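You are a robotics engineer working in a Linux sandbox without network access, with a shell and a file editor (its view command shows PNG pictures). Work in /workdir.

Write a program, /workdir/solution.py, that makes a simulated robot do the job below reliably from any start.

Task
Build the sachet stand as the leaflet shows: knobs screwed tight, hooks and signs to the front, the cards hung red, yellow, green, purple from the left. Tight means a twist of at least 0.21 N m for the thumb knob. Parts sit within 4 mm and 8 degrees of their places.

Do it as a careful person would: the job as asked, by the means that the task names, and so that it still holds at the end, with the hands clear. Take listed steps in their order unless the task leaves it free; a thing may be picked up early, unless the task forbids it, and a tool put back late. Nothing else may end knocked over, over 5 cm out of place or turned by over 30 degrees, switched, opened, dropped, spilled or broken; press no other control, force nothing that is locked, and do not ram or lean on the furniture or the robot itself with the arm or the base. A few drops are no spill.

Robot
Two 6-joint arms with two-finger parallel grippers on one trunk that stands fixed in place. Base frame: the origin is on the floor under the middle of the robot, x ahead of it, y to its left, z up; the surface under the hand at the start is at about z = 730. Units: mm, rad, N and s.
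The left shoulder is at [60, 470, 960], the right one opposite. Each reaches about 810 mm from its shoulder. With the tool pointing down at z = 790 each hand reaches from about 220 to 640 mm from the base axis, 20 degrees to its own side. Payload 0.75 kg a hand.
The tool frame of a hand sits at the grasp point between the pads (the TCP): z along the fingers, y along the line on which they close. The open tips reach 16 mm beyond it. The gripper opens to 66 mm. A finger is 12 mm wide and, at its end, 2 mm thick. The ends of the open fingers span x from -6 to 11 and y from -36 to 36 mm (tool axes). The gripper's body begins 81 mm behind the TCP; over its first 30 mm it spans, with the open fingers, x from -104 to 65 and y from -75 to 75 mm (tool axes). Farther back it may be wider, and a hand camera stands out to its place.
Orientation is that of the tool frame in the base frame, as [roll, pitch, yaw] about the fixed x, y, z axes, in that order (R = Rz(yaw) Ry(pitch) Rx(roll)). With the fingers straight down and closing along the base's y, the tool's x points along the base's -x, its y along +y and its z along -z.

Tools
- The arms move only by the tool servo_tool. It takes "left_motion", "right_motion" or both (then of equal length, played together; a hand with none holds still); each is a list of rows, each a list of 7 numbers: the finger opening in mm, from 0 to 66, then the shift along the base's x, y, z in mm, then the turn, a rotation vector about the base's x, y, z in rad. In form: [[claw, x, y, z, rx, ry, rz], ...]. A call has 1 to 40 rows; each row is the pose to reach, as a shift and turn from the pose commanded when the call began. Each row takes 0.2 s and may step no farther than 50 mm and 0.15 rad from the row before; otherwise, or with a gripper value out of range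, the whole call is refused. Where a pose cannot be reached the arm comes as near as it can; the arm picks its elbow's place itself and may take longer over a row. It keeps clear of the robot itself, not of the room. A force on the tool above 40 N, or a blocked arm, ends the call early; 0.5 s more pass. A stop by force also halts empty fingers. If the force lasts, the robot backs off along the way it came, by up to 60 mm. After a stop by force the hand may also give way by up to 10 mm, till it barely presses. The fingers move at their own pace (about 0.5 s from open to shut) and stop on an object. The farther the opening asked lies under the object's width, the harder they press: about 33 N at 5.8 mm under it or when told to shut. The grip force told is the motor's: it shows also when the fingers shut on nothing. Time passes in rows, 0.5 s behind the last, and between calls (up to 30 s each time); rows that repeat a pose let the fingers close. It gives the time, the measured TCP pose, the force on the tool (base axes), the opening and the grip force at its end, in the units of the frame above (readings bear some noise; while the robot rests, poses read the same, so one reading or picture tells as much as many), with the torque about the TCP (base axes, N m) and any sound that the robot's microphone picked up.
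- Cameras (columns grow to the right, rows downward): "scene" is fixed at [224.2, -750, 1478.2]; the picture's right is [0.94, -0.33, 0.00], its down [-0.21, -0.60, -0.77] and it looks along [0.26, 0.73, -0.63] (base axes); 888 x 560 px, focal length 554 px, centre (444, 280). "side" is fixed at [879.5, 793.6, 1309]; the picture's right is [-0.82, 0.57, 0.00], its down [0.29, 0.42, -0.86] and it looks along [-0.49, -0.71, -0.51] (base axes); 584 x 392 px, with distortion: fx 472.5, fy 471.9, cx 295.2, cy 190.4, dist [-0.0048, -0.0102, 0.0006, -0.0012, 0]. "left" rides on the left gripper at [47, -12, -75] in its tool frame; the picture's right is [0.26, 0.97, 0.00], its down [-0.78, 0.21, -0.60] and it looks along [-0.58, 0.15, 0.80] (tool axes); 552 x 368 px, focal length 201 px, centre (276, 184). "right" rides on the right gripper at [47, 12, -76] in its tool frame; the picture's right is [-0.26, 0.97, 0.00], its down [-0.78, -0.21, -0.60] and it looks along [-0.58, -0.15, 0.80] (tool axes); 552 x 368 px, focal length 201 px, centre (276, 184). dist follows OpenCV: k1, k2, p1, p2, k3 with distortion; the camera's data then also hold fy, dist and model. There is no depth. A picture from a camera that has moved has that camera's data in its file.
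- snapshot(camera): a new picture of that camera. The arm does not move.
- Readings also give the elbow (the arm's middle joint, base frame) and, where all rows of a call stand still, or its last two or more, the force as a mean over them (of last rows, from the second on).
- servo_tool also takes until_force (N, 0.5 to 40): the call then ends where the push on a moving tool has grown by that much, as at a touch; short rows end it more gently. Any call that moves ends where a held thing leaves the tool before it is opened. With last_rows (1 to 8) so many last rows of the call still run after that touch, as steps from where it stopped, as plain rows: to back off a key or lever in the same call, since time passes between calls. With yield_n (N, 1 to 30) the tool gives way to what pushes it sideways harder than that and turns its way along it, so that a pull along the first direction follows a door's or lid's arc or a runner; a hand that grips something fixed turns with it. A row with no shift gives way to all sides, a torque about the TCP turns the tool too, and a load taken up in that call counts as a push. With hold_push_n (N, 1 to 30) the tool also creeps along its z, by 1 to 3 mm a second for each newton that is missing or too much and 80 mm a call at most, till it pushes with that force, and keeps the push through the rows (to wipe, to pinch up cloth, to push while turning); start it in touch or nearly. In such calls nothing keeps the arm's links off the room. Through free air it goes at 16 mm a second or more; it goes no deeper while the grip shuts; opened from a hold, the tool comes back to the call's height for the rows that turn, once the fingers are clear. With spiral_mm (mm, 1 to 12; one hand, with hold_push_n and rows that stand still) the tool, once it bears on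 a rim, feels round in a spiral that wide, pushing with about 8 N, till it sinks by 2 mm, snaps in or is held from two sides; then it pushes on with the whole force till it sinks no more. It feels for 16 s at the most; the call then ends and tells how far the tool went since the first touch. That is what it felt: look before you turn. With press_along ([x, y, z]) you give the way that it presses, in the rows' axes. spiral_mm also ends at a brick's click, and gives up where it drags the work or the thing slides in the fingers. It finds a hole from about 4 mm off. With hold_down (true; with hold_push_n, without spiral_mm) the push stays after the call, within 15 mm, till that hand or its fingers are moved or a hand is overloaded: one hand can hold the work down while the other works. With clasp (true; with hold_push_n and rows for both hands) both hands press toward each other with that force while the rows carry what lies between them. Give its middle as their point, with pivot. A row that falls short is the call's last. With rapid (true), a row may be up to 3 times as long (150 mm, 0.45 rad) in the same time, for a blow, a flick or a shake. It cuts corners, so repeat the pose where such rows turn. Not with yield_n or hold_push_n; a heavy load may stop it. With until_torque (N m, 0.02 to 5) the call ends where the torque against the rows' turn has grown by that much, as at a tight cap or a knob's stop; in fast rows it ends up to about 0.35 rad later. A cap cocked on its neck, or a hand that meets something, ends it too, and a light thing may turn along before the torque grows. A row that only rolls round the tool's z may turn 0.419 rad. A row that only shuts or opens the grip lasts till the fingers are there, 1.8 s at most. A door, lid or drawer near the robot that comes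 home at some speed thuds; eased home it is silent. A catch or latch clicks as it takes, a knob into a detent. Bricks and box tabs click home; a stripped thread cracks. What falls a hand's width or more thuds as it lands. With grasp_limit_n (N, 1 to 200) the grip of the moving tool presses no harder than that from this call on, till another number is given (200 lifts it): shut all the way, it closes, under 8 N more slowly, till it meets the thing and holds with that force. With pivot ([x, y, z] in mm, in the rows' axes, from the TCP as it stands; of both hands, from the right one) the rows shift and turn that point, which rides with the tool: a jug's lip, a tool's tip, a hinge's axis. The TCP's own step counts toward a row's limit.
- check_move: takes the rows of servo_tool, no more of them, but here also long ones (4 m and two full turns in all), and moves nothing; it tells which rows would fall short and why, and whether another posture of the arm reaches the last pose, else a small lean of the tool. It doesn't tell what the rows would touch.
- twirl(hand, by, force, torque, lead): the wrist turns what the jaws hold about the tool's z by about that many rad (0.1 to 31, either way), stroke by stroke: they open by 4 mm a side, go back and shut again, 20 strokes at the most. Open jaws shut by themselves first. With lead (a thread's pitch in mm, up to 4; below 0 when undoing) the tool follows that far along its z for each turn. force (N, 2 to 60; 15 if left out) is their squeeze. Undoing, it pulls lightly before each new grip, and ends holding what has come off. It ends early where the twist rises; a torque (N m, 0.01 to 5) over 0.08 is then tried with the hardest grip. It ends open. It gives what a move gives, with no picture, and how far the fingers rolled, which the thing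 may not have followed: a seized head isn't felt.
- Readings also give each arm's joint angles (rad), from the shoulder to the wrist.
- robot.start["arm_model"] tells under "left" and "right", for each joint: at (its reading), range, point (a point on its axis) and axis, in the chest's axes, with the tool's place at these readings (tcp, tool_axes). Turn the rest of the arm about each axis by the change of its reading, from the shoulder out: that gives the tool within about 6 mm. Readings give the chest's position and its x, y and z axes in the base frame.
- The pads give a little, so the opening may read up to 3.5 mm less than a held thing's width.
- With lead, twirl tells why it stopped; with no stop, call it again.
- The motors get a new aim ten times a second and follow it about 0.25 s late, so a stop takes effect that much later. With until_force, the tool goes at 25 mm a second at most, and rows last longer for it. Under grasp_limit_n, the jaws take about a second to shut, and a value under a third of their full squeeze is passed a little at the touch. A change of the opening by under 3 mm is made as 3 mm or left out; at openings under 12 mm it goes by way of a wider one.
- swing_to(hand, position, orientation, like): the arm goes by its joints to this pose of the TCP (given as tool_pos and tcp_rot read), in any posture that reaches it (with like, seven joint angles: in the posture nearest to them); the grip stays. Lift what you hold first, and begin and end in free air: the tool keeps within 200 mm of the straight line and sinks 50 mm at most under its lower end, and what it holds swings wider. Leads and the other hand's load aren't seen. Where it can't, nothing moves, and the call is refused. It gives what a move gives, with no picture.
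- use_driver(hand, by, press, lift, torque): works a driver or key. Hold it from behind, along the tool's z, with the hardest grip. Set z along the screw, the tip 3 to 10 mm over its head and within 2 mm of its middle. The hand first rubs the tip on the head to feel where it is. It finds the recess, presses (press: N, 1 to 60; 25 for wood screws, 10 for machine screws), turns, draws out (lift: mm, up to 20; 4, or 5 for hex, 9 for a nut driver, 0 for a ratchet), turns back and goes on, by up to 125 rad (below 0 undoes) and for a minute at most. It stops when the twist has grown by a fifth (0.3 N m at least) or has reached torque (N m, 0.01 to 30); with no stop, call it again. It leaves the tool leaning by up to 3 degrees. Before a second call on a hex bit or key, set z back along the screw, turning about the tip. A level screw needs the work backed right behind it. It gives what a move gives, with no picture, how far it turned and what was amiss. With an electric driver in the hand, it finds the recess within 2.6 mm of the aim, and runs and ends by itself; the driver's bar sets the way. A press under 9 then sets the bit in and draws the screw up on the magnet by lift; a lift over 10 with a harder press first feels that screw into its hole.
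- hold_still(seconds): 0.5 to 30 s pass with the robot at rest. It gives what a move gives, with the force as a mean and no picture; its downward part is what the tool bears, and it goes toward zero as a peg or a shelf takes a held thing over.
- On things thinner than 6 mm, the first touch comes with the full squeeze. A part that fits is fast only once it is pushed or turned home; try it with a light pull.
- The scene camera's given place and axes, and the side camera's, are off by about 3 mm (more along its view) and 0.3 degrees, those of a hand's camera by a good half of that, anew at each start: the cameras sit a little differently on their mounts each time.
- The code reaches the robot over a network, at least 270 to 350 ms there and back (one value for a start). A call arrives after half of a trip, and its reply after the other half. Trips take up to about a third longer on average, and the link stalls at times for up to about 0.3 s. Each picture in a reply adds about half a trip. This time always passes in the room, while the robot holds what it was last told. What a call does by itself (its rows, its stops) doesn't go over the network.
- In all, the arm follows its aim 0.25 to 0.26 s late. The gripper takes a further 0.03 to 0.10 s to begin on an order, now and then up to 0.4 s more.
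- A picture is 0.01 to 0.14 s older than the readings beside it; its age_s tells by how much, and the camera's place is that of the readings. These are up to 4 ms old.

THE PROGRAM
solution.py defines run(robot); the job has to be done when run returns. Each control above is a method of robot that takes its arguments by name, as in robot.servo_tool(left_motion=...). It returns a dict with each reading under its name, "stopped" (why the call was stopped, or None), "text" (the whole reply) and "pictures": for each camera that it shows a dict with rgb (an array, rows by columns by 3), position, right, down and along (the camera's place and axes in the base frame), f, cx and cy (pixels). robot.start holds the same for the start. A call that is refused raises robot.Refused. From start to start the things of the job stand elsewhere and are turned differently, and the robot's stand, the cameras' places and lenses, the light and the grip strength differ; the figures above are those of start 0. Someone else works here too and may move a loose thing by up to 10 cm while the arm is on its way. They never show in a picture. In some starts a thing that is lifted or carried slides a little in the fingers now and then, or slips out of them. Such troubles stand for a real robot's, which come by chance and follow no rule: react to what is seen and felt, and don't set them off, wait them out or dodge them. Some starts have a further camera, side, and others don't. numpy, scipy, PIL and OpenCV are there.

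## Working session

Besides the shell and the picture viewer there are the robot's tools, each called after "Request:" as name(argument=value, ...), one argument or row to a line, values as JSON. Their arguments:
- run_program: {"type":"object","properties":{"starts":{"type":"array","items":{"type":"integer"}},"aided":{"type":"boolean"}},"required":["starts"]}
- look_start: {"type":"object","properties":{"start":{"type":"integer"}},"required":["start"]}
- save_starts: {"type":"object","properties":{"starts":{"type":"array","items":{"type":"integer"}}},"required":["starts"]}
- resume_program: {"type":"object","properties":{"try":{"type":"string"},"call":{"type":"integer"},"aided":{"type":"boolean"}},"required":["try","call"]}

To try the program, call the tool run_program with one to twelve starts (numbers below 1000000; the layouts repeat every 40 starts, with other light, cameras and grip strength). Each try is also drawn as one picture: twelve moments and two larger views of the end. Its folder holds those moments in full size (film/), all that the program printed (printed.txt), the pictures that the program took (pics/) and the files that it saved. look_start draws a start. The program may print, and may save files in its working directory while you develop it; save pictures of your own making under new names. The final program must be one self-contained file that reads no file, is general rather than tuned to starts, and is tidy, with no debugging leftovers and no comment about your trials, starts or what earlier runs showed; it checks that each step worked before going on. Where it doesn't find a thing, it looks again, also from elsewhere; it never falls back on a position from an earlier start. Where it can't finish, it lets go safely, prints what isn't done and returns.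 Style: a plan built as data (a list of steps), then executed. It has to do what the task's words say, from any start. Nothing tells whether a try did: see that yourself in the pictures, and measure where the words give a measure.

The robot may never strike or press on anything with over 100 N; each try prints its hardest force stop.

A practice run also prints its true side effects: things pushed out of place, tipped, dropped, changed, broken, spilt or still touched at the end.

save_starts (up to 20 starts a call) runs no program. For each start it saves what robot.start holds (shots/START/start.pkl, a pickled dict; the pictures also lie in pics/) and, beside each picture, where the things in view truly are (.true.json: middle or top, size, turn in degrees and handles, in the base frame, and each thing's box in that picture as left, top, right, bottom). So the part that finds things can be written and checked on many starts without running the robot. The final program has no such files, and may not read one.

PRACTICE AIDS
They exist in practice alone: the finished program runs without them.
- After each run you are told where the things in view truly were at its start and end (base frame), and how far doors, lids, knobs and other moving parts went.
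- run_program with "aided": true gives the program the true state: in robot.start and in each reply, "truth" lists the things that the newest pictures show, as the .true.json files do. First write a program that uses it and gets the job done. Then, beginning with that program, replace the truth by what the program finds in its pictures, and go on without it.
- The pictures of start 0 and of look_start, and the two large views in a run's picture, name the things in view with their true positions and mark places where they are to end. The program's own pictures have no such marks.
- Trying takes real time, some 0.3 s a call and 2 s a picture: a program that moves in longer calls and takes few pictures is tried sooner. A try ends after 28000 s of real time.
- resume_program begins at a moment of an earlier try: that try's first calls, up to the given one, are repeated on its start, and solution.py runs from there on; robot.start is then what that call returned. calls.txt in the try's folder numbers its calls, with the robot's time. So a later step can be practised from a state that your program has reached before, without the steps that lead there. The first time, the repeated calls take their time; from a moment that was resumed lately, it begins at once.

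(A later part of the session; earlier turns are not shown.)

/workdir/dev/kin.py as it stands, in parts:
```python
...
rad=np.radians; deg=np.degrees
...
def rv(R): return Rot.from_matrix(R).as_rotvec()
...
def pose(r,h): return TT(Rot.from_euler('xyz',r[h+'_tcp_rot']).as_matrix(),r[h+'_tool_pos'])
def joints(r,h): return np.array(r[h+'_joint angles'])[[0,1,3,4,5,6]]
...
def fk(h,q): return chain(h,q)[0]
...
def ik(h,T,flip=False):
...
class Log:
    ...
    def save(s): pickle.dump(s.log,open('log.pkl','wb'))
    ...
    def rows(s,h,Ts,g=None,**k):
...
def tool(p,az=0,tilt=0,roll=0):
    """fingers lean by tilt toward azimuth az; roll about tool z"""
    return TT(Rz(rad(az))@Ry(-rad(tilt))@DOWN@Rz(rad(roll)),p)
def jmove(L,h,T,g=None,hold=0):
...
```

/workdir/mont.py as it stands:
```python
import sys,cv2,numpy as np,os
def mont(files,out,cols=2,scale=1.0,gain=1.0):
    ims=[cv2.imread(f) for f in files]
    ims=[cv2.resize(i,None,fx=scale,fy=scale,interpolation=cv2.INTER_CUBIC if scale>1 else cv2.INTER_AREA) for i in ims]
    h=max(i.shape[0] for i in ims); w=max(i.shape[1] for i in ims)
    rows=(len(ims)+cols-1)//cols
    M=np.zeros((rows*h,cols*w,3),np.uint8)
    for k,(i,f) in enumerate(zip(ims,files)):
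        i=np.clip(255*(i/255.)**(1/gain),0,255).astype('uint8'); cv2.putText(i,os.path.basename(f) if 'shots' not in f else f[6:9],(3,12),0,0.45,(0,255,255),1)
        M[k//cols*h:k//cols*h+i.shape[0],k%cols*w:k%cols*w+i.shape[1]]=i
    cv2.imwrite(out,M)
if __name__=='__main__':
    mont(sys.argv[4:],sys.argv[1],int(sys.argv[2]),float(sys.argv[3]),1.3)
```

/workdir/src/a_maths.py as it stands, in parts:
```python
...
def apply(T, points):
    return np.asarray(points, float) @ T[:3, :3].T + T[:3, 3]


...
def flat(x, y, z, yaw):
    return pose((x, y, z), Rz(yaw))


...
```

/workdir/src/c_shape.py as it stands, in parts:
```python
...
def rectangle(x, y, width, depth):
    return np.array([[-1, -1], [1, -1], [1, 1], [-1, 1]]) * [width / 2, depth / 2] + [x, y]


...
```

View /workdir/start0/pics/000_scene.png

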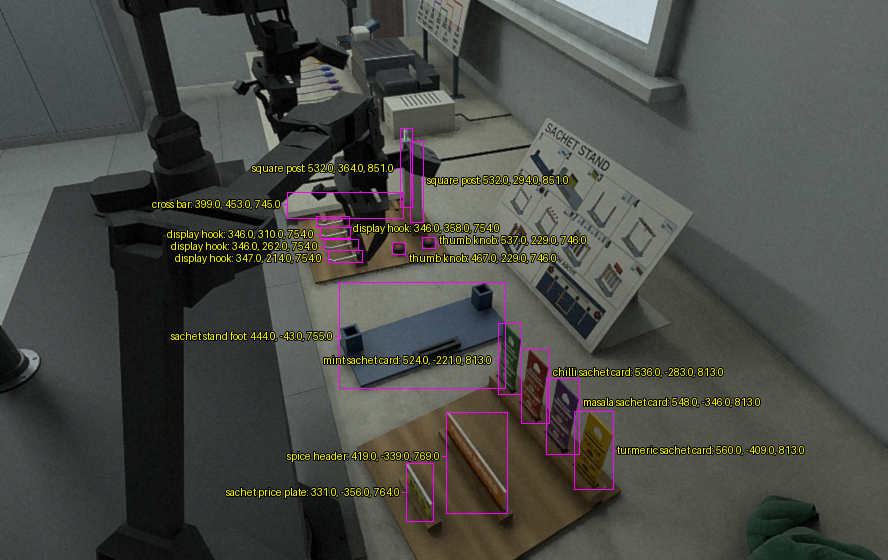

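```bash
cd /workdir; ls v | head -80; cat shots/0/pics/000_scene.true.json | head -c 5000; echo; cat runs/008_start17/printed.txt | head -50; cat runs/008_start17/calls.txt | head
```

```text
L.png
R.png
a.png
b.png
{"time_s": 0.0, "things": [{"name": "sachet stand foot", "centre": [444.0, -43.0, 755.0], "size": [304.0, 124.0, 50.0], "yaw": 6.0, "tilt": 0, "foot_top_z": [730.0, 780.0], "box": [339, 282, 505, 388]}, {"name": "sachet price plate", "centre": [331.0, -356.0, 764.0], "size": [70.0, 4.0, 52.0], "yaw": -79.0, "tilt": 0, "foot_top_z": [738.0, 790.0], "box": [406, 463, 433, 521]}, {"name": "cross bar", "centre": [399.0, 453.0, 745.0], "size": [298.0, 34.0, 14.0], "yaw": -180.0, "tilt": 32, "foot_top_z": [730.0, 760.0], "box": [287, 192, 403, 218]}, {"name": "square post", "centre": [532.0, 364.0, 851.0], "size": [20.0, 20.0, 226.0], "yaw": -90.0, "tilt": 0, "foot_top_z": [738.0, 964.0], "box": [400, 128, 412, 207]}, {"name": "square post", "centre": [532.0, 294.0, 851.0], "size": [20.0, 20.0, 226.0], "yaw": -90.0, "tilt": 0, "foot_top_z": [738.0, 964.0], "box": [410, 141, 423, 222]}, {"name": "display hook", "centre": [346.0, 358.0, 754.0], "size": [15.0, 76.0, 30.0], "yaw": -90.0, "tilt": 3, "foot_top_z": [738.0, 771.0], "box": [316, 216, 349, 227]}, {"name": "display hook", "centre": [346.0, 310.0, 754.0], "size": [15.0, 76.0, 30.0], "yaw": -90.0, "tilt": 3, "foot_top_z": [738.0, 771.0], "box": [320, 227, 350, 238]}, {"name": "display hook", "centre": [346.0, 262.0, 754.0], "size": [15.0, 76.0, 30.0], "yaw": -90.0, "tilt": 3, "foot_top_z": [738.0, 771.0], "box": [324, 239, 358, 250]}, {"name": "display hook", "centre": [347.0, 214.0, 754.0], "size": [15.0, 76.0, 30.0], "yaw": -90.0, "tilt": 3, "foot_top_z": [738.0, 771.0], "box": [328, 250, 362, 262]}, {"name":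 "spice header", "centre": [419.0, -339.0, 769.0], "size": [150.0, 4.0, 62.0], "yaw": -79.0, "tilt": 0, "foot_top_z": [738.0, 800.0], "box": [446, 412, 507, 513]}, {"name": "chilli sachet card", "centre": [536.0, -283.0, 813.0], "size": [42.0, 9.0, 150.0], "yaw": -79.0, "tilt": 0, "foot_top_z": [738.0, 888.0], "box": [521, 349, 549, 423]}, {"name": "turmeric sachet card", "centre": [560.0, -409.0, 813.0], "size": [42.0, 9.0, 150.0], "yaw": -79.0, "tilt": 0, "foot_top_z": [738.0, 888.0], "box": [574, 411, 613, 489]}, {"name": "mint sachet card", "centre": [524.0, -221.0, 813.0], "size": [42.0, 9.0, 150.0], "yaw": -79.0, "tilt": 0, "foot_top_z": [738.0, 888.0], "box": [498, 323, 521, 394]}, {"name": "masala sachet card", "centre": [548.0, -346.0, 813.0], "size": [42.0, 9.0, 150.0], "yaw": -79.0, "tilt": 0, "foot_top_z": [738.0, 888.0], "box": [546, 378, 579, 454]}, {"name": "thumb knob", "centre": [537.0, 229.0, 746.0], "size": [30.0, 30.0, 16.0], "yaw": -90.0, "tilt": 0, "foot_top_z": [738.0, 754.0], "box": [422, 237, 435, 248]}, {"name": "thumb knob", "centre": [467.0, 229.0, 746.0], "size": [30.0, 30.0, 16.0], "yaw": -90.0, "tilt": 0, "foot_top_z": [738.0, 754.0], "box": [392, 242, 405, 254]}]}
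  2.0 arr    q [ 0.24 -1.08 -0.21 -0.06  0.53  0.28] c-q [-0.24  1.08  0.21  0.06 -0.53 -0.28] tau [ 0.35 -2.44 -2.17  0.12 -0.19 -0.01]
  6.0 hold   q [ 0.16 -0.93  0.01  0.02  0.25  0.17] c-q [-0.16  0.93 -0.01 -0.02 -0.25 -0.17] tau [ 0.57 -1.73 -0.91  0.23  0.39  0.03]
  9.9 hold   q [ 0.16 -0.80  0.01 -0.00  0.28  0.25] c-q [-0.16  0.80 -0.01  0.00 -0.28 -0.25] tau [ 0.29 -1.74 -0.61  0.09  0.51  0.01]
 13.8 hold   q [ 0.16 -0.73  0.02 -0.02  0.35  0.26] c-q [-0.16  0.73 -0.02  0.02 -0.35 -0.26] tau [ 0.03 -0.99  0.17  0.01  0.69 -0.00]
 14.9 0.5    q [ 0.21 -0.70  0.66  0.35  0.29  0.16] c-q [ 0.29  1.20 -0.16  0.15  0.21  0.34] tau [-0.32 -2.32 -1.89 -0.28 -0.28 -0.07]
 16.0 1.0    q [ 0.92 -0.20  1.28  0.69  0.63  1.12] c-q [ 0.08  1.20 -0.28  0.31  0.37 -0.12] tau [-0.25 -2.75 -2.23 -0.25 -0.56 -0.06]
 17.2 1.5    q [ 1.43  0.24  1.76  1.40  1.27  1.32] c-q [ 0.07  1.26 -0.26  0.10  0.23  0.18] tau [-0.13 -2.12 -1.62 -0.20 -0.43 -0.09]
 18.3 2.0    q [ 2.05  0.62  2.50  1.76  1.57  2.14] c-q [-0.05  1.38 -0.50  0.24  0.43 -0.14] tau [-0.33 -2.33 -1.94 -0.28 -0.38 -0.10]
 19.5 2.5    q [ 2.59  1.32  2.84  2.09  2.19  2.46] c-q [-0.09  1.18 -0.34  0.41  0.31  0.04] tau [-0.38 -2.42 -2.18 -0.29 -0.57 -0.09]
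 20.6 3.0    q [ 2.97  1.86  3.35  2.55  2.60  3.07] c-q [ 0.03  1.14 -0.35  0.45  0.40 -0.07] tau [-0.06 -2.03 -1.48 -0.18 -0.36 -0.10]
 21.8 2.5    q [ 2.80  1.95  3.34  2.53  2.20  2.80] c-q [-0.30  0.55 -0.84 -0.03  0.30 -0.30] tau [ 0.23 -0.88 -1.21  0.06 -0.13  0.03]
 23.0 2.0    q [ 2.17  1.96  3.02  2.17  2.04  1.96] c-q [-0.17  0.04 -1.02 -0.17 -0.04  0.04] tau [ 0.19  1.96  3.58  0.19  1.70  0.07]
 24.1 1.5    q [ 1.76  1.96  2.75  1.54  1.34  1.85] c-q [-0.26 -0.46 -1.25 -0.04  0.16 -0.35] tau [ 0.49  2.29  2.44  0.32  0.93  0.06]
 25.3 1.0    q [ 1.29  1.92  2.33  1.04  0.86  1.12] c-q [-0.29 -0.92 -1.33 -0.04  0.14 -0.12] tau [ 0.57  3.08  1.77  0.42  0.14  0.07]
 26.4 0.5    q [ 0.75  1.79  1.69  0.50  0.37  0.85] c-q [-0.25 -1.29 -1.19 -0.00  0.13 -0.35] tau [ 0.52  3.27  1.14  0.44 -0.39  0.09]
 27.5 0.0    q [ 0.19  1.49  0.92  0.07  0.11  0.17] c-q [-0.19 -1.49 -0.92 -0.07 -0.11 -0.17] tau [ 0.48  3.48  1.83  0.35 -0.12  0.07]
 28.6 -0.5   q [-0.44  0.87  0.57 -0.24 -0.54 -0.31] c-q [-0.06 -1.37 -1.07 -0.26  0.04 -0.19] tau [ 0.35  3.47  1.83  0.30  0.03  0.08]
 29.8 -1.0   q [-0.88  0.34  0.05 -0.93 -0.97 -1.10] c-q [-0.12 -1.34 -1.05 -0.07 -0.03  0.10] tau [ 0.49  3.44  1.69  0.39 -0.07  0.07]
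 31.0 -1.5   q [-1.52 -0.20 -0.46 -1.10 -1.31 -1.46] c-q [ 0.02 -1.30 -1.04 -0.40 -0.19 -0.04] tau [ 0.48  3.84  2.40  0.38  0.23  0.10]
 32.2 -2.0   q [-1.95 -0.59 -1.32 -1.81 -1.70 -2.14] c-q [-0.05 -1.41 -0.68 -0.19 -0.30  0.14] tau [ 0.19  3.49  2.12  0.29  0.22  0.07]
 33.2 -2.5   q [-2.39 -1.04 -1.76 -2.39 -2.39 -2.50] c-q [-0.11 -1.46 -0.74 -0.11 -0.11  0.00] tau [ 0.16  3.54  1.30  0.20 -0.33  0.06]
 34.3 -3.0   q [-2.88 -1.48 -2.42 -2.93 -2.68 -2.83] c-q [-0.12 -1.52 -0.58 -0.07 -0.32 -0.17] tau [ 0.37  3.40  1.57  0.35 -0.12  0.07]
 35.4 -2.5   q [-2.73 -1.56 -2.29 -2.69 -2.82 -2.89] c-q [ 0.23 -0.94 -0.21  0.19  0.32  0.39] tau [ 0.01 -0.51 -4.70 -0.24 -3.15 -0.09]
 36.6 -2.0   q [-2.07 -1.65 -1.49 -2.30 -2.64 -1.96] c-q [ 0.07 -0.35 -0.51  0.30  0.64 -0.04] tau [-0.09 -0.53 -4.26 -0.21 -2.94 -0.07]
 37.8 -1.5   q [-1.61 -1.63 -1.38 -1.80 -1.90 -1.74] c-q [ 0.11  0.13 -0.12  0.30  0.40  0.24] tau [-0.25 -1.21 -2.67 -0.31 -1.64 -0.08]
 38.9 -1.0   q [-1.22 -1.65 -0.55 -0.87 -1.57 -1.24] c-q [ 0.22  0.65 -0.45 -0.13  0.57  0.24] tau [-0.04 -1.83 -2.51 -0.17 -1.13 -0.09]
 39.9 -0.5   q [-0.69 -1.50 -0.07 -0.66 -1.07 -0.95] c-q [ 0.19  1.00 -0.43  0.16  0.57  0.45] tau [-0.17 -2.47 -1.59 -0.22 -0.29 -0.05]
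 41.0 0.0    q [-0.17 -1.12  0.30 -0.31 -0.35 -0.14] c-q [ 0.17  1.12 -0.30  0.31  0.35  0.14] tau [-0.54 -1.10  0.16 -0.39  0.32 -0.08]
1 2.0 s servo_tool
2 6.0 s hold_still
3 9.9 s hold_still
4 13.8 s hold_still
5 14.9 s servo_tool
6 16.0 s servo_tool
7 17.2 s servo_tool
8 18.3 s servo_tool
9 19.5 s servo_tool
10 20.6 s servo_tool
```

```bash
cd /workdir; cat > /tmp/a.py <<'E'
import sys; sys.path.insert(0,'/workdir/dev')
from kin import *
np.set_printoptions(precision=2,suppress=True,linewidth=200,formatter={'float':lambda x:'%5.2f'%x})
log=pickle.load(open('runs/008_start17/log.pkl','rb')); h='left'
print(log[3][2]['text']); print({k:v for k,v in log[3][2].items() if k not in('text','pictures','truth')})
for name,k,r in log[1:]:
    q=joints(r,h); T=pose(r,h); qi=ik(h,T); qc=ik(h,k['cmd'][h]); F=fk(h,q)
    print(name[:5],'c-q',deg(qc-q),'dp',T[:3,3]-F[:3,3],'dr',deg(rv(T[:3,:3]@F[:3,:3].T)),'chest',r['chest position'])
E
python3 /tmp/a.py; cat summ.py
```

```text
clock: 9.9
left_tool_pos: [399.1, 199.2, 906.0]
left_tcp_rot: [-3.136, 0.007, -3.14]
left_wrist_force: [-1.6, 0.4, 4.7]
left_mean force: [-1.18, 0.23, 4.41]
left_torque: [0.17, 0.15, 0.01]
left_finger_gap: 66.0
left_grasp_force: 0.0
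left_joint angles: [0.674, 0.34, 0.0, 1.632, 0.0, 1.161, 0.674]
left_elbow: [182.0, 373.2, 1223.2]
right_tool_pos: [283.4, -60.6, 1066.1]
right_tcp_rot: [-3.131, -0.003, 3.141]
right_wrist_force: [2.1, 4.0, 2.8]
right_mean force: [2.91, 5.01, 3.11]
right_torque: [-0.15, 0.06, 0.03]
right_finger_gap: 66.0
right_grasp_force: 0.0
right_joint angles: [1.072, 0.407, 0.0, 0.983, 0.0, 1.763, 1.072]
right_elbow: [142.9, -317.8, 1211.9]
chest position: [-0.0, 0.1, 959.9]
chest axes: [[1.0, 0.0, 0.0], [0.0, 1.0, 0.0], [0.0, 0.0, 1.0]]
{'stopped': None, 'clock': 9.9, 'left_tool_pos': [399.1, 199.2, 906.0], 'left_tcp_rot': [-3.136, 0.007, -3.14], 'left_wrist_force': [-1.6, 0.4, 4.7], 'left_mean force': [-1.18, 0.23, 4.41], 'left_torque': [0.17, 0.15, 0.01], 'left_finger_gap': 66.0, 'left_grasp_force': 0.0, 'left_joint angles': [0.674, 0.34, 0.0, 1.632, 0.0, 1.161, 0.674], 'left_elbow': [182.0, 373.2, 1223.2], 'right_tool_pos': [283.4, -60.6, 1066.1], 'right_tcp_rot': [-3.131, -0.003, 3.141], 'right_wrist_force': [2.1, 4.0, 2.8], 'right_mean force': [2.91, 5.01, 3.11], 'right_torque': [-0.15, 0.06, 0.03], 'right_finger_gap': 66.0, 'right_grasp_force': 0.0, 'right_joint angles': [1.072, 0.407, 0.0, 0.983, 0.0, 1.763, 1.072], 'right_elbow': [142.9, -317.8, 1211.9], 'chest position': [-0.0, 0.1, 959.9], 'chest axes': [[1.0, 0.0, 0.0], [0.0, 1.0, 0.0], [0.0, 0.0, 1.0]]}
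servo c-q [-0.22  1.06  0.29 -0.00 -0.62 -0.16] dp [ 0.00  0.08 -0.19] dr [ 0.02 -0.07  0.08] chest [-0.0, 0.1, 959.9]
hold_ c-q [-0.16  0.83  0.06 -0.00 -0.39 -0.16] dp [ 0.15 -0.17  0.45] dr [-0.13 -0.13  0.02] chest [-0.0, 0.1, 959.9]
hold_ c-q [-0.16  0.77  0.06 -0.00 -0.34 -0.16] dp [-0.06  0.12 -0.12] dr [-0.01 -0.02  0.09] chest [-0.0, 0.1, 959.9]
hold_ c-q [-0.16  0.77 -0.06 -0.00 -0.34 -0.16] dp [ 0.13  0.02 -0.16] dr [ 0.03  0.01  0.09] chest [-0.0, 0.1, 959.9]
servo c-q [ 0.28  1.27 -0.13  0.21  0.16  0.34] dp [-0.13 -0.02 -0.71] dr [-0.01  0.08  0.03] chest [-0.0, 0.1, 959.9]
servo c-q [ 0.03  1.26 -0.32  0.31  0.26 -0.14] dp [ 0.61 -0.08 -0.25] dr [-0.06 -0.07  0.03] chest [-0.0, 0.1, 959.9]
servo c-q [ 0.08  1.24 -0.22  0.12  0.19  0.36] dp [-0.14 -0.10 -0.05] dr [-0.02 -0.01  0.18] chest [-0.0, 0.1, 959.9]
servo c-q [-0.05  1.34 -0.46  0.22  0.17 -0.17] dp [ 0.65 -0.40  0.12] dr [-0.16 -0.22 -0.03] chest [-0.0, 0.1, 959.9]
servo c-q [-0.13  1.15 -0.31  0.38  0.27  0.04] dp [ 0.21  0.29  0.05] dr [ 0.00 -0.04  0.03] chest [-0.0, 0.1, 959.9]
servo c-q [ 0.03  1.14 -0.32  0.42  0.26 -0.03] dp [ 0.34 -0.15 -0.12] dr [-0.06 -0.12  0.03] chest [-0.0, 0.1, 959.9]
servo c-q [-0.24  0.58 -0.82 -0.08  0.16 -0.24] dp [ 0.06 -0.41 -0.33] dr [-0.02 -0.10 -0.01] chest [-0.0, 0.1, 959.9]
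servo c-q [-0.17  0.08 -1.04 -0.29  0.00  0.17] dp [ 0.15  0.35 -0.23] dr [ 0.14 -0.03  0.07] chest [-0.0, 0.1, 959.9]
servo c-q [-0.27 -0.42 -1.31  0.01  0.19 -0.33] dp [ 0.04 -0.19 -0.05] dr [-0.02  0.04  0.06] chest [-0.0, 0.1, 959.9]
servo c-q [-0.37 -0.92 -1.35  0.03  0.21 -0.14] dp [ 0.13  0.33  0.10] dr [-0.02  0.07  0.09] chest [-0.0, 0.1, 959.9]
servo c-q [-0.24 -1.36 -1.16 -0.02  0.11 -0.35] dp [-0.02 -0.02  0.41] dr [-0.03 -0.06 -0.02] chest [-0.0, 0.1, 959.9]
servo c-q [-0.16 -1.46 -0.92 -0.17 -0.11  0.07] dp [ 0.04  0.13 -0.23] dr [ 0.10 -0.04  0.16] chest [-0.0, 0.1, 959.9]
servo c-q [-0.03 -1.33 -1.02 -0.33 -0.03 -0.03] dp [-0.07  0.02 -0.55] dr [ 0.06 -0.03  0.10] chest [-0.0, 0.1, 959.9]
servo c-q [-0.13 -1.37 -1.06 -0.08 -0.02  0.15] dp [ 0.14  0.07  0.28] dr [-0.01 -0.03  0.06] chest [-0.0, 0.1, 959.9]
servo c-q [ 0.06 -1.24 -1.16 -0.41 -0.12  0.06] dp [ 0.13 -0.37  0.16] dr [ 0.01  0.01  0.06] chest [-0.0, 0.1, 959.9]
servo c-q [-0.04 -1.46 -0.62 -0.28 -0.33  0.24] dp [ 0.05  0.28  0.08] dr [ 0.05 -0.07  0.06] chest [-0.0, 0.1, 959.9]
servo c-q [-0.14 -1.44 -0.72 -0.09 -0.20  0.03] dp [ 0.31  0.04 -0.17] dr [-0.06 -0.04  0.06] chest [-0.0, 0.1, 959.9]
servo c-q [-0.07 -1.54 -0.54 -0.08 -0.41 -0.07] dp [-0.12 -0.40 -0.05] dr [-0.05 -0.06  0.04] chest [-0.0, 0.1, 959.9]
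servo c-q [ 0.26 -0.93 -0.15  0.19  0.20  0.43] dp [-0.10 -0.27 -0.37] dr [-0.03 -0.03  0.00] chest [-0.0, 0.1, 959.9]
servo c-q [ 0.07 -0.37 -0.45  0.18  0.59  0.07] dp [ 0.11  0.38 -0.17] dr [ 0.08 -0.07  0.07] chest [-0.0, 0.1, 959.9]
servo c-q [ 0.17  0.13 -0.01  0.22  0.28  0.34] dp [-0.31 -0.09 -0.57] dr [ 0.05 -0.04  0.00] chest [-0.0, 0.1, 959.9]
servo c-q [ 0.27  0.63 -0.43 -0.08  0.61  0.27] dp [-0.52 -0.29  0.05] dr [-0.01  0.06 -0.01] chest [-0.0, 0.1, 959.9]
servo c-q [ 0.14  0.96 -0.33  0.07  0.48  0.48] dp [ 0.26  0.69 -0.16] dr [ 0.04 -0.07  0.06] chest [-0.0, 0.1, 959.9]
servo c-q [ 0.18  1.17 -0.34  0.29  0.29  0.18] dp [ 0.28 -0.22 -0.24] dr [-0.00 -0.04  0.02] chest [-0.0, 0.1, 959.9]
import json,glob,pickle
for s in range(40):
    try: T=json.load(open(f'shots/{s}/pics/000_scene.true.json'))['things']
    except: continue
    st=pickle.load(open(f'shots/{s}/start.pkl','rb'))
    print('==',s,list(st['pictures']),st['pictures']['scene']['position'],st['pictures']['scene']['f'],st['pictures']['left']['f'],st['chest position'], st['pictures']['scene']['rgb'].shape)
    print('   ',' | '.join(f"{t['name'].split()[-1] if 'card' not in t['name'] else t['name'].split()[0]} {t['centre'][0]:.0f},{t['centre'][1]:.0f},{t['centre'][2]:.0f} y{t['yaw']:.0f} t{t['tilt']}" for t in T))
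```

```bash
cd /workdir; cat > /tmp/b.py <<'E'
exec(open('/workdir/dev/base.py').read())
def things(n):
    T={}
    for c in ('scene','left','right','side'):
        f=f'/workdir/shots/{n}/pics/000_{c}.true.json'
        if os.path.exists(f):
            t2={}
            for t in json.load(open(f))['things']: t2.setdefault(t['name'],[]).append(t)
            for k,v in t2.items():
                if len(v)>len(T.get(k,[])): T[k]=v
    return T
out={}
for n in range(40):
    T=things(n); f=T['sachet stand foot'][0]; P=T.get('square post',[]); H=T['spice header'][0]
    if len(P)<2: print(n,'posts',len(P)); continue
    L=flat(*np.mean([p['centre'][:2] for p in P],0),730,rad(P[0]['yaw'])); R=flat(*H['centre'][:2],730,rad(H['yaw']))
    lc=apply(L,np.c_[rectangle(15,-110,260,300),np.zeros(4)])[:,:2]; rc=apply(R,np.c_[rectangle(0,20,260,300),np.zeros(4)])[:,:2]
    b=T['cross bar'][0]
    out[n]=dict(L=L,R=R,F=flat(*f['centre'][:2],730,rad(f['yaw'])),bar=b,T=T)
    print('%2d foot %4d %4d y%4d | Lfront-right %4d %4d back-right %4d %4d | Rfront-left %4d %4d back-left %4d %4d| gap %d mid %d | bar %d %d %d y%d t%d'%(n,*f['centre'][:2],f['yaw'],*lc[1],*lc[2],*rc[0],*rc[3],lc[1,1]-rc[0,1],(lc[1,1]+rc[0,1])/2,*b['centre'],b['yaw'],b['tilt']))
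pickle.dump(out,open('dev/layouts.pkl','wb'))
E
python3 /tmp/b.py
```

```text
 0 foot  444  -43 y   6 | Lfront-right  272  183 back-right  572  184 | Rfront-left  266 -236 back-left  561 -178| gap 420 mid -26 | bar 399 453 745 y-180 t32
 1 foot  443   51 y -21 | Lfront-right  324  195 back-right  624  210 | Rfront-left  318 -162 back-left  618 -178| gap 357 mid 16 | bar 402 473 746 y173 t4
 2 foot  447  -36 y-160 | Lfront-right  290  179 back-right  586  133 | Rfront-left  285 -260 back-left  582 -224| gap 440 mid -40 | bar 424 429 746 y158 t5
 3 foot  433  -70 y-153 | Lfront-right  297  136 back-right  595  172 | Rfront-left  270 -262 back-left  567 -226| gap 399 mid -63 | bar 419 386 753 y7 t0
 4 foot  514 -196 y-166 | Lfront-right  326   21 back-right  626   26 | Rfront-left  319 -408 back-left  611 -341| gap 430 mid -193 | bar 637 270 741 y-89 t15
 5 foot  432 -127 y -16 | Lfront-right  269   70 back-right  567   34 | Rfront-left  274 -381 back-left  569 -323| gap 451 mid -155 | bar 493 281 745 y77 t0
 6 foot  484  -24 y  10 | Lfront-right  335  188 back-right  635  172 | Rfront-left  381 -142 back-left  676 -194| gap 330 mid 22 | bar 526 427 753 y167 t0
 7 foot  513  -16 y -16 | Lfront-right  375  218 back-right  672  255 | Rfront-left  335 -192 back-left  632 -150| gap 411 mid 13 | bar 495 468 753 y7 t0
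 8 foot  440 -105 y-175 | Lfront-right  271  133 back-right  569  102 | Rfront-left  286 -311 back-left  586 -301| gap 445 mid -88 | bar 445 350 753 y-6 t0
 9 foot  524 -112 y  91 | Lfront-right  327   68 back-right  627   63 | Rfront-left  310 -285 back-left  608 -321| gap 353 mid -108 | bar 614 318 750 y-3 t5
10 foot  420  -86 y-176 | Lfront-right  322  129 back-right  622  145 | Rfront-left  286 -278 back-left  586 -294| gap 407 mid -74 | bar 460 371 753 y3 t0
11 foot  396  -42 y-167 | Lfront-right  231  151 back-right  529  120 | Rfront-left  245 -292 back-left  544 -271| gap 444 mid -70 | bar 405 368 753 y-6 t0
12 foot  444  -26 y  28 | Lfront-right  303  143 back-right  603  159 | Rfront-left  280 -251 back-left  578 -219| gap 394 mid -53 | bar 452 419 745 y98 t3
13 foot  430   14 y   9 | Lfront-right  307  135 back-right  607  151 | Rfront-left  264 -235 back-left  558 -173| gap 371 mid -50 | bar 445 376 753 y3 t0
14 foot  432  -65 y   6 | Lfront-right  300  158 back-right  599  132 | Rfront-left  317 -189 back-left  611 -252| gap 348 mid -15 | bar 543 410 744 y15 t6
15 foot  451 -146 y -21 | Lfront-right  271   64 back-right  571   74 | Rfront-left  280 -278 back-left  580 -278| gap 342 mid -106 | bar 413 301 753 y2 t0
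16 foot  478  -27 y -16 | Lfront-right  323  176 back-right  619  124 | Rfront-left  355 -258 back-left  654 -284| gap 435 mid -40 | bar 647 399 742 y-23 t19
17 foot  488   -6 y 120 | Lfront-right  275  188 back-right  574  183 | Rfront-left  310 -185 back-left  610 -185| gap 373 mid 1 | bar 428 418 753 y-1 t0
18 foot  463  -61 y  62 | Lfront-right  355  124 back-right  655  125 | Rfront-left  324 -268 back-left  623 -247| gap 393 mid -71 | bar 472 395 746 y-18 t4
19 foot  494  -71 y -17 | Lfront-right  329  160 back-right  626  118 | Rfront-left  343 -244 back-left  643 -239| gap 404 mid -42 | bar 482 404 749 y-2 t13
20 foot  435   32 y-180 | Lfront-right  296  222 back-right  595  206 | Rfront-left  270 -150 back-left  568 -118| gap 372 mid 36 | bar 500 445 745 y94 t0
21 foot  500  -59 y -72 | Lfront-right  336  120 back-right  632  172 | Rfront-left  303 -259 back-left  603 -254| gap 379 mid -69 | bar 445 377 753 y10 t0
22 foot  482   -1 y 179 | Lfront-right  342  260 back-right  641  239 | Rfront-left  326 -147 back-left  626 -142| gap 407 mid 56 | bar 507 482 753 y-4 t0
23 foot  571  -55 y  76 | Lfront-right  349  139 back-right  649  124 | Rfront-left  358 -251 back-left  658 -241| gap 391 mid -55 | bar 470 399 750 y-16 t17
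24 foot  343 -111 y-108 | Lfront-right  249   89 back-right  548   68 | Rfront-left  225 -346 back-left  522 -310| gap 436 mid -128 | bar 415 311 753 y-4 t0
25 foot  447   -9 y -62 | Lfront-right  310  171 back-right  610  187 | Rfront-left  318 -223 back-left  617 -249| gap 394 mid -25 | bar 508 449 750 y-164 t16
26 foot  487    1 y  89 | Lfront-right  255  198 back-right  553  224 | Rfront-left  226 -245 back-left  517 -172| gap 443 mid -23 | bar 412 449 745 y-75 t0
27 foot  508    7 y -20 | Lfront-right  329  139 back-right  629  155 | Rfront-left  329 -242 back-left  627 -210| gap 381 mid -51 | bar 491 414 749 y-7 t6
28 foot  473   -5 y 133 | Lfront-right  359  167 back-right  659  172 | Rfront-left  368 -272 back-left  665 -236| gap 440 mid -52 | bar 352 320 744 y-89 t25
29 foot  457  -10 y-103 | Lfront-right  237  225 back-right  536  199 | Rfront-left  237 -201 back-left  537 -196| gap 427 mid 12 | bar 407 444 753 y-5 t0
30 foot  517  -19 y 169 | Lfront-right  353  157 back-right  649  204 | Rfront-left  318 -169 back-left  618 -169| gap 326 mid -5 | bar 400 443 750 y-150 t29
31 foot  516  -41 y  18 | Lfront-right  393  155 back-right  680  243 | Rfront-left  374 -198 back-left  671 -245| gap 354 mid -21 | bar 469 423 753 y17 t0
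32 foot  512 -120 y -23 | Lfront-right  362   23 back-right  661   44 | Rfront-left  359 -340 back-left  659 -330| gap 363 mid -158 | bar 495 265 753 y4 t0
33 foot  436   59 y  43 | Lfront-right  308  226 back-right  606  257 | Rfront-left  307 -131 back-left  606 -157| gap 357 mid 47 | bar 430 486 753 y-171 t0
34 foot  487  -64 y  21 | Lfront-right  337  199 back-right  633  147 | Rfront-left  360 -228 back-left  659 -213| gap 428 mid -14 | bar 526 403 753 y-10 t0
35 foot  483  -20 y  26 | Lfront-right  341  125 back-right  640  120 | Rfront-left  324 -232 back-left  621 -190| gap 357 mid -53 | bar 455 391 749 y9 t5
36 foot  419  -18 y -54 | Lfront-right  286  169 back-right  586  170 | Rfront-left  324 -225 back-left  623 -246| gap 395 mid -27 | bar 436 404 753 y0 t0
37 foot  498  -18 y  26 | Lfront-right  335  175 back-right  633  144 | Rfront-left  321 -185 back-left  621 -190| gap 361 mid -4 | bar 565 381 753 y173 t0
38 foot  450 -122 y-125 | Lfront-right  312   96 back-right  611   75 | Rfront-left  355 -350 back-left  654 -335| gap 447 mid -127 | bar 479 319 753 y-4 t0
39 foot  441   37 y-163 | Lfront-right  268  285 back-right  564  239 | Rfront-left  280 -130 back-left  579 -151| gap 416 mid 77 | bar 452 492 753 y-9 t0
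```

```bash
cd /workdir
cat > solution.py <<'E'
import sys; sys.path.insert(0,'/workdir/dev')
from kin import *
np.set_printoptions(precision=2,suppress=True,linewidth=200,formatter={'float':lambda x:'%5.2f'%x})
def run(robot):
    L=Log(robot); h='left'
    T=tool([400,200,900],0,0,0); jmove(L,h,T); q0=ik(h,T)
    rng=np.random.default_rng(0)
    def show(t):
        q=(ik(h,pose(L.r,h))+joints(L.r,h))/2; qc=ik(h,L.cmd[h])
        print('%5.1f %-8s'%(L.r['clock'],t),'c-q',deg(qc-q),'dp',pose(L.r,h)[:3,3]-L.cmd[h][:3,3])
    L.rows(h,[fk(h,q0+rad(a)) for a in (1,2,3,4)]); show('pre')
    for a in np.arange(4.1,5.5,0.1):
        L.rows(h,[fk(h,q0+rad(a))]); show('%.1f'%a)
    a=5.4
    for i in range(8):
        b=a+(-1)**(i+1)*rng.uniform(4,6)
        L.rows(h,[fk(h,q0+rad(x)) for x in np.linspace(a,b,6)[1:]]); a=b; show('ramp%+d'%(-1)**(i+1))
    for i in range(6):
        b=a+(-1)**(i+1)*rng.uniform(4,6)
        L.rows(h,[fk(h,q0+rad(x)) for x in a+(b-a)*np.array([.3,.6,.8,.9,.94,.97,.985,1,1])]); a=b; show('ease%+d'%(-1)**(i+1))
    play=np.array([.3,1.4,.5,.3,.3,.3])
    for i in range(6):
        a+=(-1)**(i+1)*rng.uniform(1,2)
        L.rows(h,[fk(h,q0+rad(a+play*x*(-1)**k)) for k,x in enumerate(np.linspace(1.8,0,14))]); show('dith')
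    L.save()
E
```

```text
(no output)
```

Request:
run_program(
  starts=[17],
  aided=true,
)

```text
start 17: the program crashed; ended at 65 s after 35 calls; force stops 0; side effects: none; picture: runs/009_start17/film.png
truly, at the start (base frame, mm): sachet stand foot middle [488.0, -6.0, 755.0], turned 120.0 degrees; sachet price plate middle [350.0, -316.0, 764.0], turned -90.0 degrees; cross bar middle [428.0, 418.0, 753.0], turned -1.0 degrees; square post middle [538.0, 364.0, 851.0], turned -91.0 degrees; square post middle [537.0, 294.0, 851.0], turned -91.0 degrees; display hook middle [352.0, 361.0, 754.0], turned -91.0 degrees; display hook middle [351.0, 313.0, 754.0], turned -91.0 degrees; display hook middle [351.0, 265.0, 754.0], turned -91.0 degrees; display hook middle [351.0, 217.0, 754.0], turned -91.0 degrees; spice header middle [440.0, -315.0, 769.0], turned -90.0 degrees; chilli sachet card middle [565.0, -282.0, 813.0], turned -90.0 degrees; turmeric sachet card middle [566.0, -410.0, 813.0], turned -90.0 degrees; mint sachet card middle [565.0, -218.0, 813.0], turned -90.0 degrees; masala sachet card middle [566.0, -346.0, 813.0], turned -90.0 degrees; thumb knob middle [541.0, 229.0, 746.0], turned -91.0 degrees; thumb knob middle [471.0, 230.0, 746.0], turned -91.0 degrees
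truly, at the end (base frame, mm): sachet stand foot middle [488.0, -6.0, 755.0], turned 120.0 degrees; sachet price plate middle [350.0, -316.0, 764.0], turned -90.0 degrees; cross bar middle [428.0, 418.0, 753.0], turned -1.0 degrees; square post middle [538.0, 364.0, 851.0], turned -91.0 degrees; square post middle [537.0, 294.0, 851.0], turned -91.0 degrees; display hook middle [352.0, 361.0, 754.0], turned -91.0 degrees; display hook middle [351.0, 313.0, 754.0], turned -91.0 degrees; display hook middle [351.0, 265.0, 754.0], turned -91.0 degrees; display hook middle [351.0, 217.0, 754.0], turned -91.0 degrees; spice header middle [440.0, -315.0, 769.0], turned -90.0 degrees; chilli sachet card middle [565.0, -282.0, 813.0], turned -90.0 degrees; turmeric sachet card middle [566.0, -410.0, 813.0], turned -90.0 degrees; mint sachet card middle [565.0, -218.0, 813.0], turned -90.0 degrees; masala sachet card middle [566.0, -346.0, 813.0], turned -90.0 degrees; thumb knob middle [541.0, 229.0, 746.0], turned -91.0 degrees; thumb knob middle [471.0, 230.0, 746.0], turned -91.0 degrees
4  1.25 -0.55  0.31  0.43  0.20] dp [ 2.15  1.41  5.78]
 20.1 5.4      c-q [ 0.13  1.27 -0.55  0.46  0.30  0.19] dp [ 1.79  1.81  6.25]
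 21.2 5.5      c-q [ 0.15  1.34 -0.53  0.55  0.34  0.20] dp [ 2.23  1.60  6.41]
 23.2 ramp-1   c-q [-0.43 -1.29 -1.14 -0.03 -0.15 -0.37] dp [-8.45  2.76 -14.55]
 25.1 ramp+1   c-q [ 0.13  1.22 -0.28  0.49  0.45  0.11] dp [ 3.17  0.41  6.80]
 27.0 ramp-1   c-q [-0.25 -1.35 -1.05 -0.10  0.09 -0.32] dp [-7.01  3.04 -14.69]
 28.9 ramp+1   c-q [ 0.09  1.28 -0.23  0.35  0.45  0.32] dp [ 3.02 -0.36  7.25]
 30.9 ramp-1   c-q [-0.07 -1.54 -0.72 -0.30 -0.43 -0.00] dp [-6.52  2.84 -15.33]
 32.8 ramp+1   c-q [ 0.17  1.06 -0.21  0.32  0.43  0.24] dp [ 3.18  0.01  5.87]
 34.8 ramp-1   c-q [-0.03 -1.22 -1.46 -0.26  0.21  0.19] dp [-7.59  4.80 -16.27]
 36.7 ramp+1   c-q [ 0.32  1.30 -0.48  0.24  0.42  0.58] dp [ 2.77  1.42  6.48]
 39.4 ease-1   c-q [ 0.03 -1.27 -1.18  0.14  0.17 -0.02] dp [-5.48  5.34 -15.22]
 42.2 ease+1   c-q [ 0.17  1.31 -0.58  0.19  0.42  0.14] dp [ 1.54  0.90  6.23]
 44.9 ease-1   c-q [-0.11 -1.24 -1.04 -0.08 -0.04  0.05] dp [-6.28  3.84 -13.99]
 47.6 ease+1   c-q [ 0.28  1.04 -0.12  0.05 -0.01  0.16] dp [ 2.29  0.73  6.33]
 50.3 ease-1   c-q [-0.21 -1.33 -0.83 -0.01  0.01 -0.15] dp [-5.45  2.22 -14.45]
 53.1 ease+1   c-q [ 0.42  1.15 -0.65  0.06  0.60  0.38] dp [ 2.30  2.47  5.46]
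 56.9 dith     c-q [ 0.10 -0.28 -0.73 -0.13  0.16  0.19] dp [-2.80  2.67 -5.14]
 60.6 dith     c-q [-0.05  0.39 -0.81  0.11  0.32  0.04] dp [-2.49  2.06 -0.83]
 64.4 dith     c-q [ 0.23 -0.29 -0.48  0.08  0.20 -0.01] dp [-0.35  3.12 -4.61]
Traceback (most recent call last):
  File "solution.py", line 24, in run
    L.rows(h,[fk(h,q0+rad(a+play*x*(-1)**k)) for k,x in enumerate(np.linspace(1.8,0,14))]); show('dith')
    ~~~~~~^^^^^^^^^^^^^^^^^^^^^^^^^^^^^^^^^^^^^^^^^^^^^^^^^^^^^^^^^^^^^^^^^^^^^^^^^^^^^^^^
  File "/workdir/dev/kin.py", line 61, in rows
    r=s.call('servo_tool',**{h+'_motion':rows},**k)
  File "/workdir/dev/kin.py", line 50, in call
    r=getattr(s.robot,name)(**k)
Refused: row 1 steps farther than a row can; nothing moved
```

```bash
cd /workdir; head -20 runs/009_start17/printed.txt
```

```text
  3.7 pre      c-q [-0.05  1.37 -0.43  0.29  0.30 -0.03] dp [ 1.04  0.00  7.64]
  5.0 4.1      c-q [-0.14  1.40 -0.70  0.31  0.32 -0.09] dp [-0.53  0.57  6.60]
  6.1 4.2      c-q [-0.05  1.48 -0.66 -0.10  0.42  0.03] dp [-0.59 -0.46  7.05]
  7.2 4.3      c-q [-0.09  1.23 -0.61  0.04  0.29  0.04] dp [-0.85 -0.10  5.80]
  8.3 4.4      c-q [-0.07  1.30 -0.66  0.13  0.40  0.07] dp [-0.32  0.36  6.04]
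  9.5 4.5      c-q [-0.02  1.26 -0.65  0.25  0.47  0.16] dp [ 0.52  0.81  5.77]
 10.7 4.6      c-q [ 0.04  1.39 -0.87  0.31  0.64 -0.12] dp [ 0.26  1.25  5.60]
 12.1 4.7      c-q [-0.03  1.05 -0.73  0.05  0.18 -0.03] dp [-1.20  1.59  4.22]
 13.3 4.8      c-q [ 0.07  1.14 -0.66  0.15  0.32  0.06] dp [ 0.14  1.52  4.73]
 14.4 4.9      c-q [ 0.06  1.15 -0.56  0.24  0.31  0.13] dp [ 0.88  1.25  5.33]
 15.5 5.0      c-q [ 0.07  1.27 -0.65  0.34  0.46  0.23] dp [ 1.12  1.17  5.53]
 16.8 5.1      c-q [ 0.18  1.17 -0.53  0.21  0.21 -0.09] dp [ 1.06  1.69  5.52]
 17.9 5.2      c-q [ 0.25  1.18 -0.45  0.25  0.32  0.12] dp [ 2.00  1.40  5.80]
 18.9 5.3      c-q [ 0.24  1.25 -0.55  0.31  0.43  0.20] dp [ 2.15  1.41  5.78]
 20.1 5.4      c-q [ 0.13  1.27 -0.55  0.46  0.30  0.19] dp [ 1.79  1.81  6.25]
 21.2 5.5      c-q [ 0.15  1.34 -0.53  0.55  0.34  0.20] dp [ 2.23  1.60  6.41]
 23.2 ramp-1   c-q [-0.43 -1.29 -1.14 -0.03 -0.15 -0.37] dp [-8.45  2.76 -14.55]
 25.1 ramp+1   c-q [ 0.13  1.22 -0.28  0.49  0.45  0.11] dp [ 3.17  0.41  6.80]
 27.0 ramp-1   c-q [-0.25 -1.35 -1.05 -0.10  0.09 -0.32] dp [-7.01  3.04 -14.69]
 28.9 ramp+1   c-q [ 0.09  1.28 -0.23  0.35  0.45  0.32] dp [ 3.02 -0.36  7.25]
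```

```bash
cd /workdir; ls runs/005_start17/pics | head -80; python3 mont.py v/a.png 4 0.8 $(ls runs/005_start17/pics/*left.png | head -16)
```

```text
000_left.json
000_left.png
000_right.json
000_right.png
000_scene.json
000_scene.png
000_side.json
000_side.png
002_right.json
002_right.png
005_left.json
005_left.png
007_left.json
007_left.png
009_left.json
009_left.png
012_left.json
012_left.png
014_left.json
014_left.png
017_left.json
017_left.png
019_left.json
019_left.png
022_left.json
022_left.png
025_left.json
025_left.png
027_left.json
027_left.png
030_left.json
030_left.png
032_left.json
032_left.png
035_left.json
035_left.png
037_left.json
037_left.png
040_left.json
040_left.png
042_left.json
042_left.png
045_left.json
045_left.png
047_left.json
047_left.png
050_left.json
050_left.png
052_left.json
052_left.png
055_left.json
055_left.png
057_left.json
057_left.png
059_left.json
059_left.png
062_left.json
062_left.png
065_right.json
065_right.png
067_right.json
067_right.png
069_right.json
069_right.png
072_right.json
072_right.png
075_right.json
075_right.png
077_right.json
077_right.png
080_right.json
080_right.png
082_right.json
082_right.png
085_right.json
085_right.png
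087_right.json
087_right.png
090_right.json
090_right.png
```

View /workdir/v/a.png

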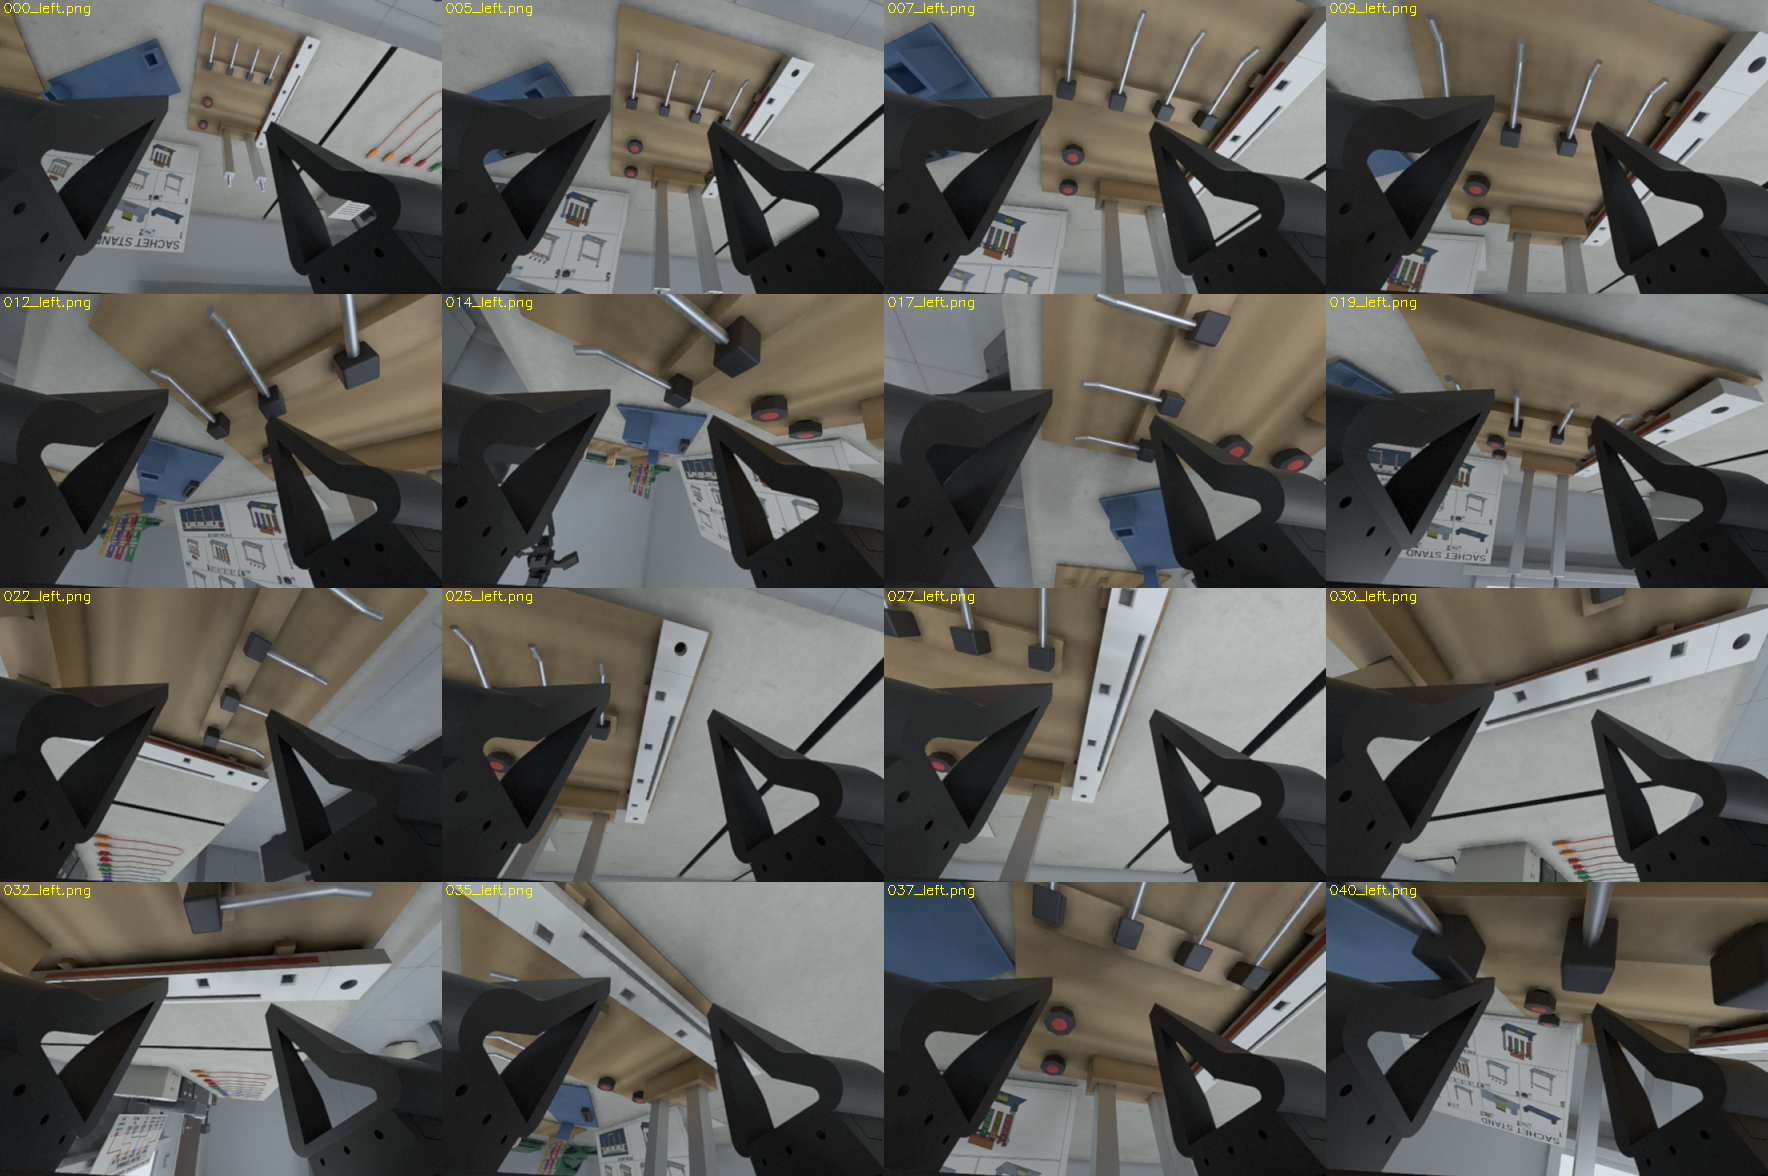

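```bash
cd /workdir; ls runs/007_start33/pics | grep png | tr '\n' ' '; python3 mont.py v/a.png 3 0.9 $(ls runs/007_start33/pics/*.png | tail -6)
```

```text
000_left.png 000_right.png 000_scene.png 000_side.png 005_left.png 007_right.png 010_left.png 012_right.png 014_left.png 017_right.png 019_left.png 022_right.png 024_left.png 026_right.png 029_left.png 031_right.png 039_right.png 040_scene.png 042_right.png 043_scene.png 045_right.png 046_scene.png 048_right.png 050_scene.png 052_right.png 053_scene.png 
```

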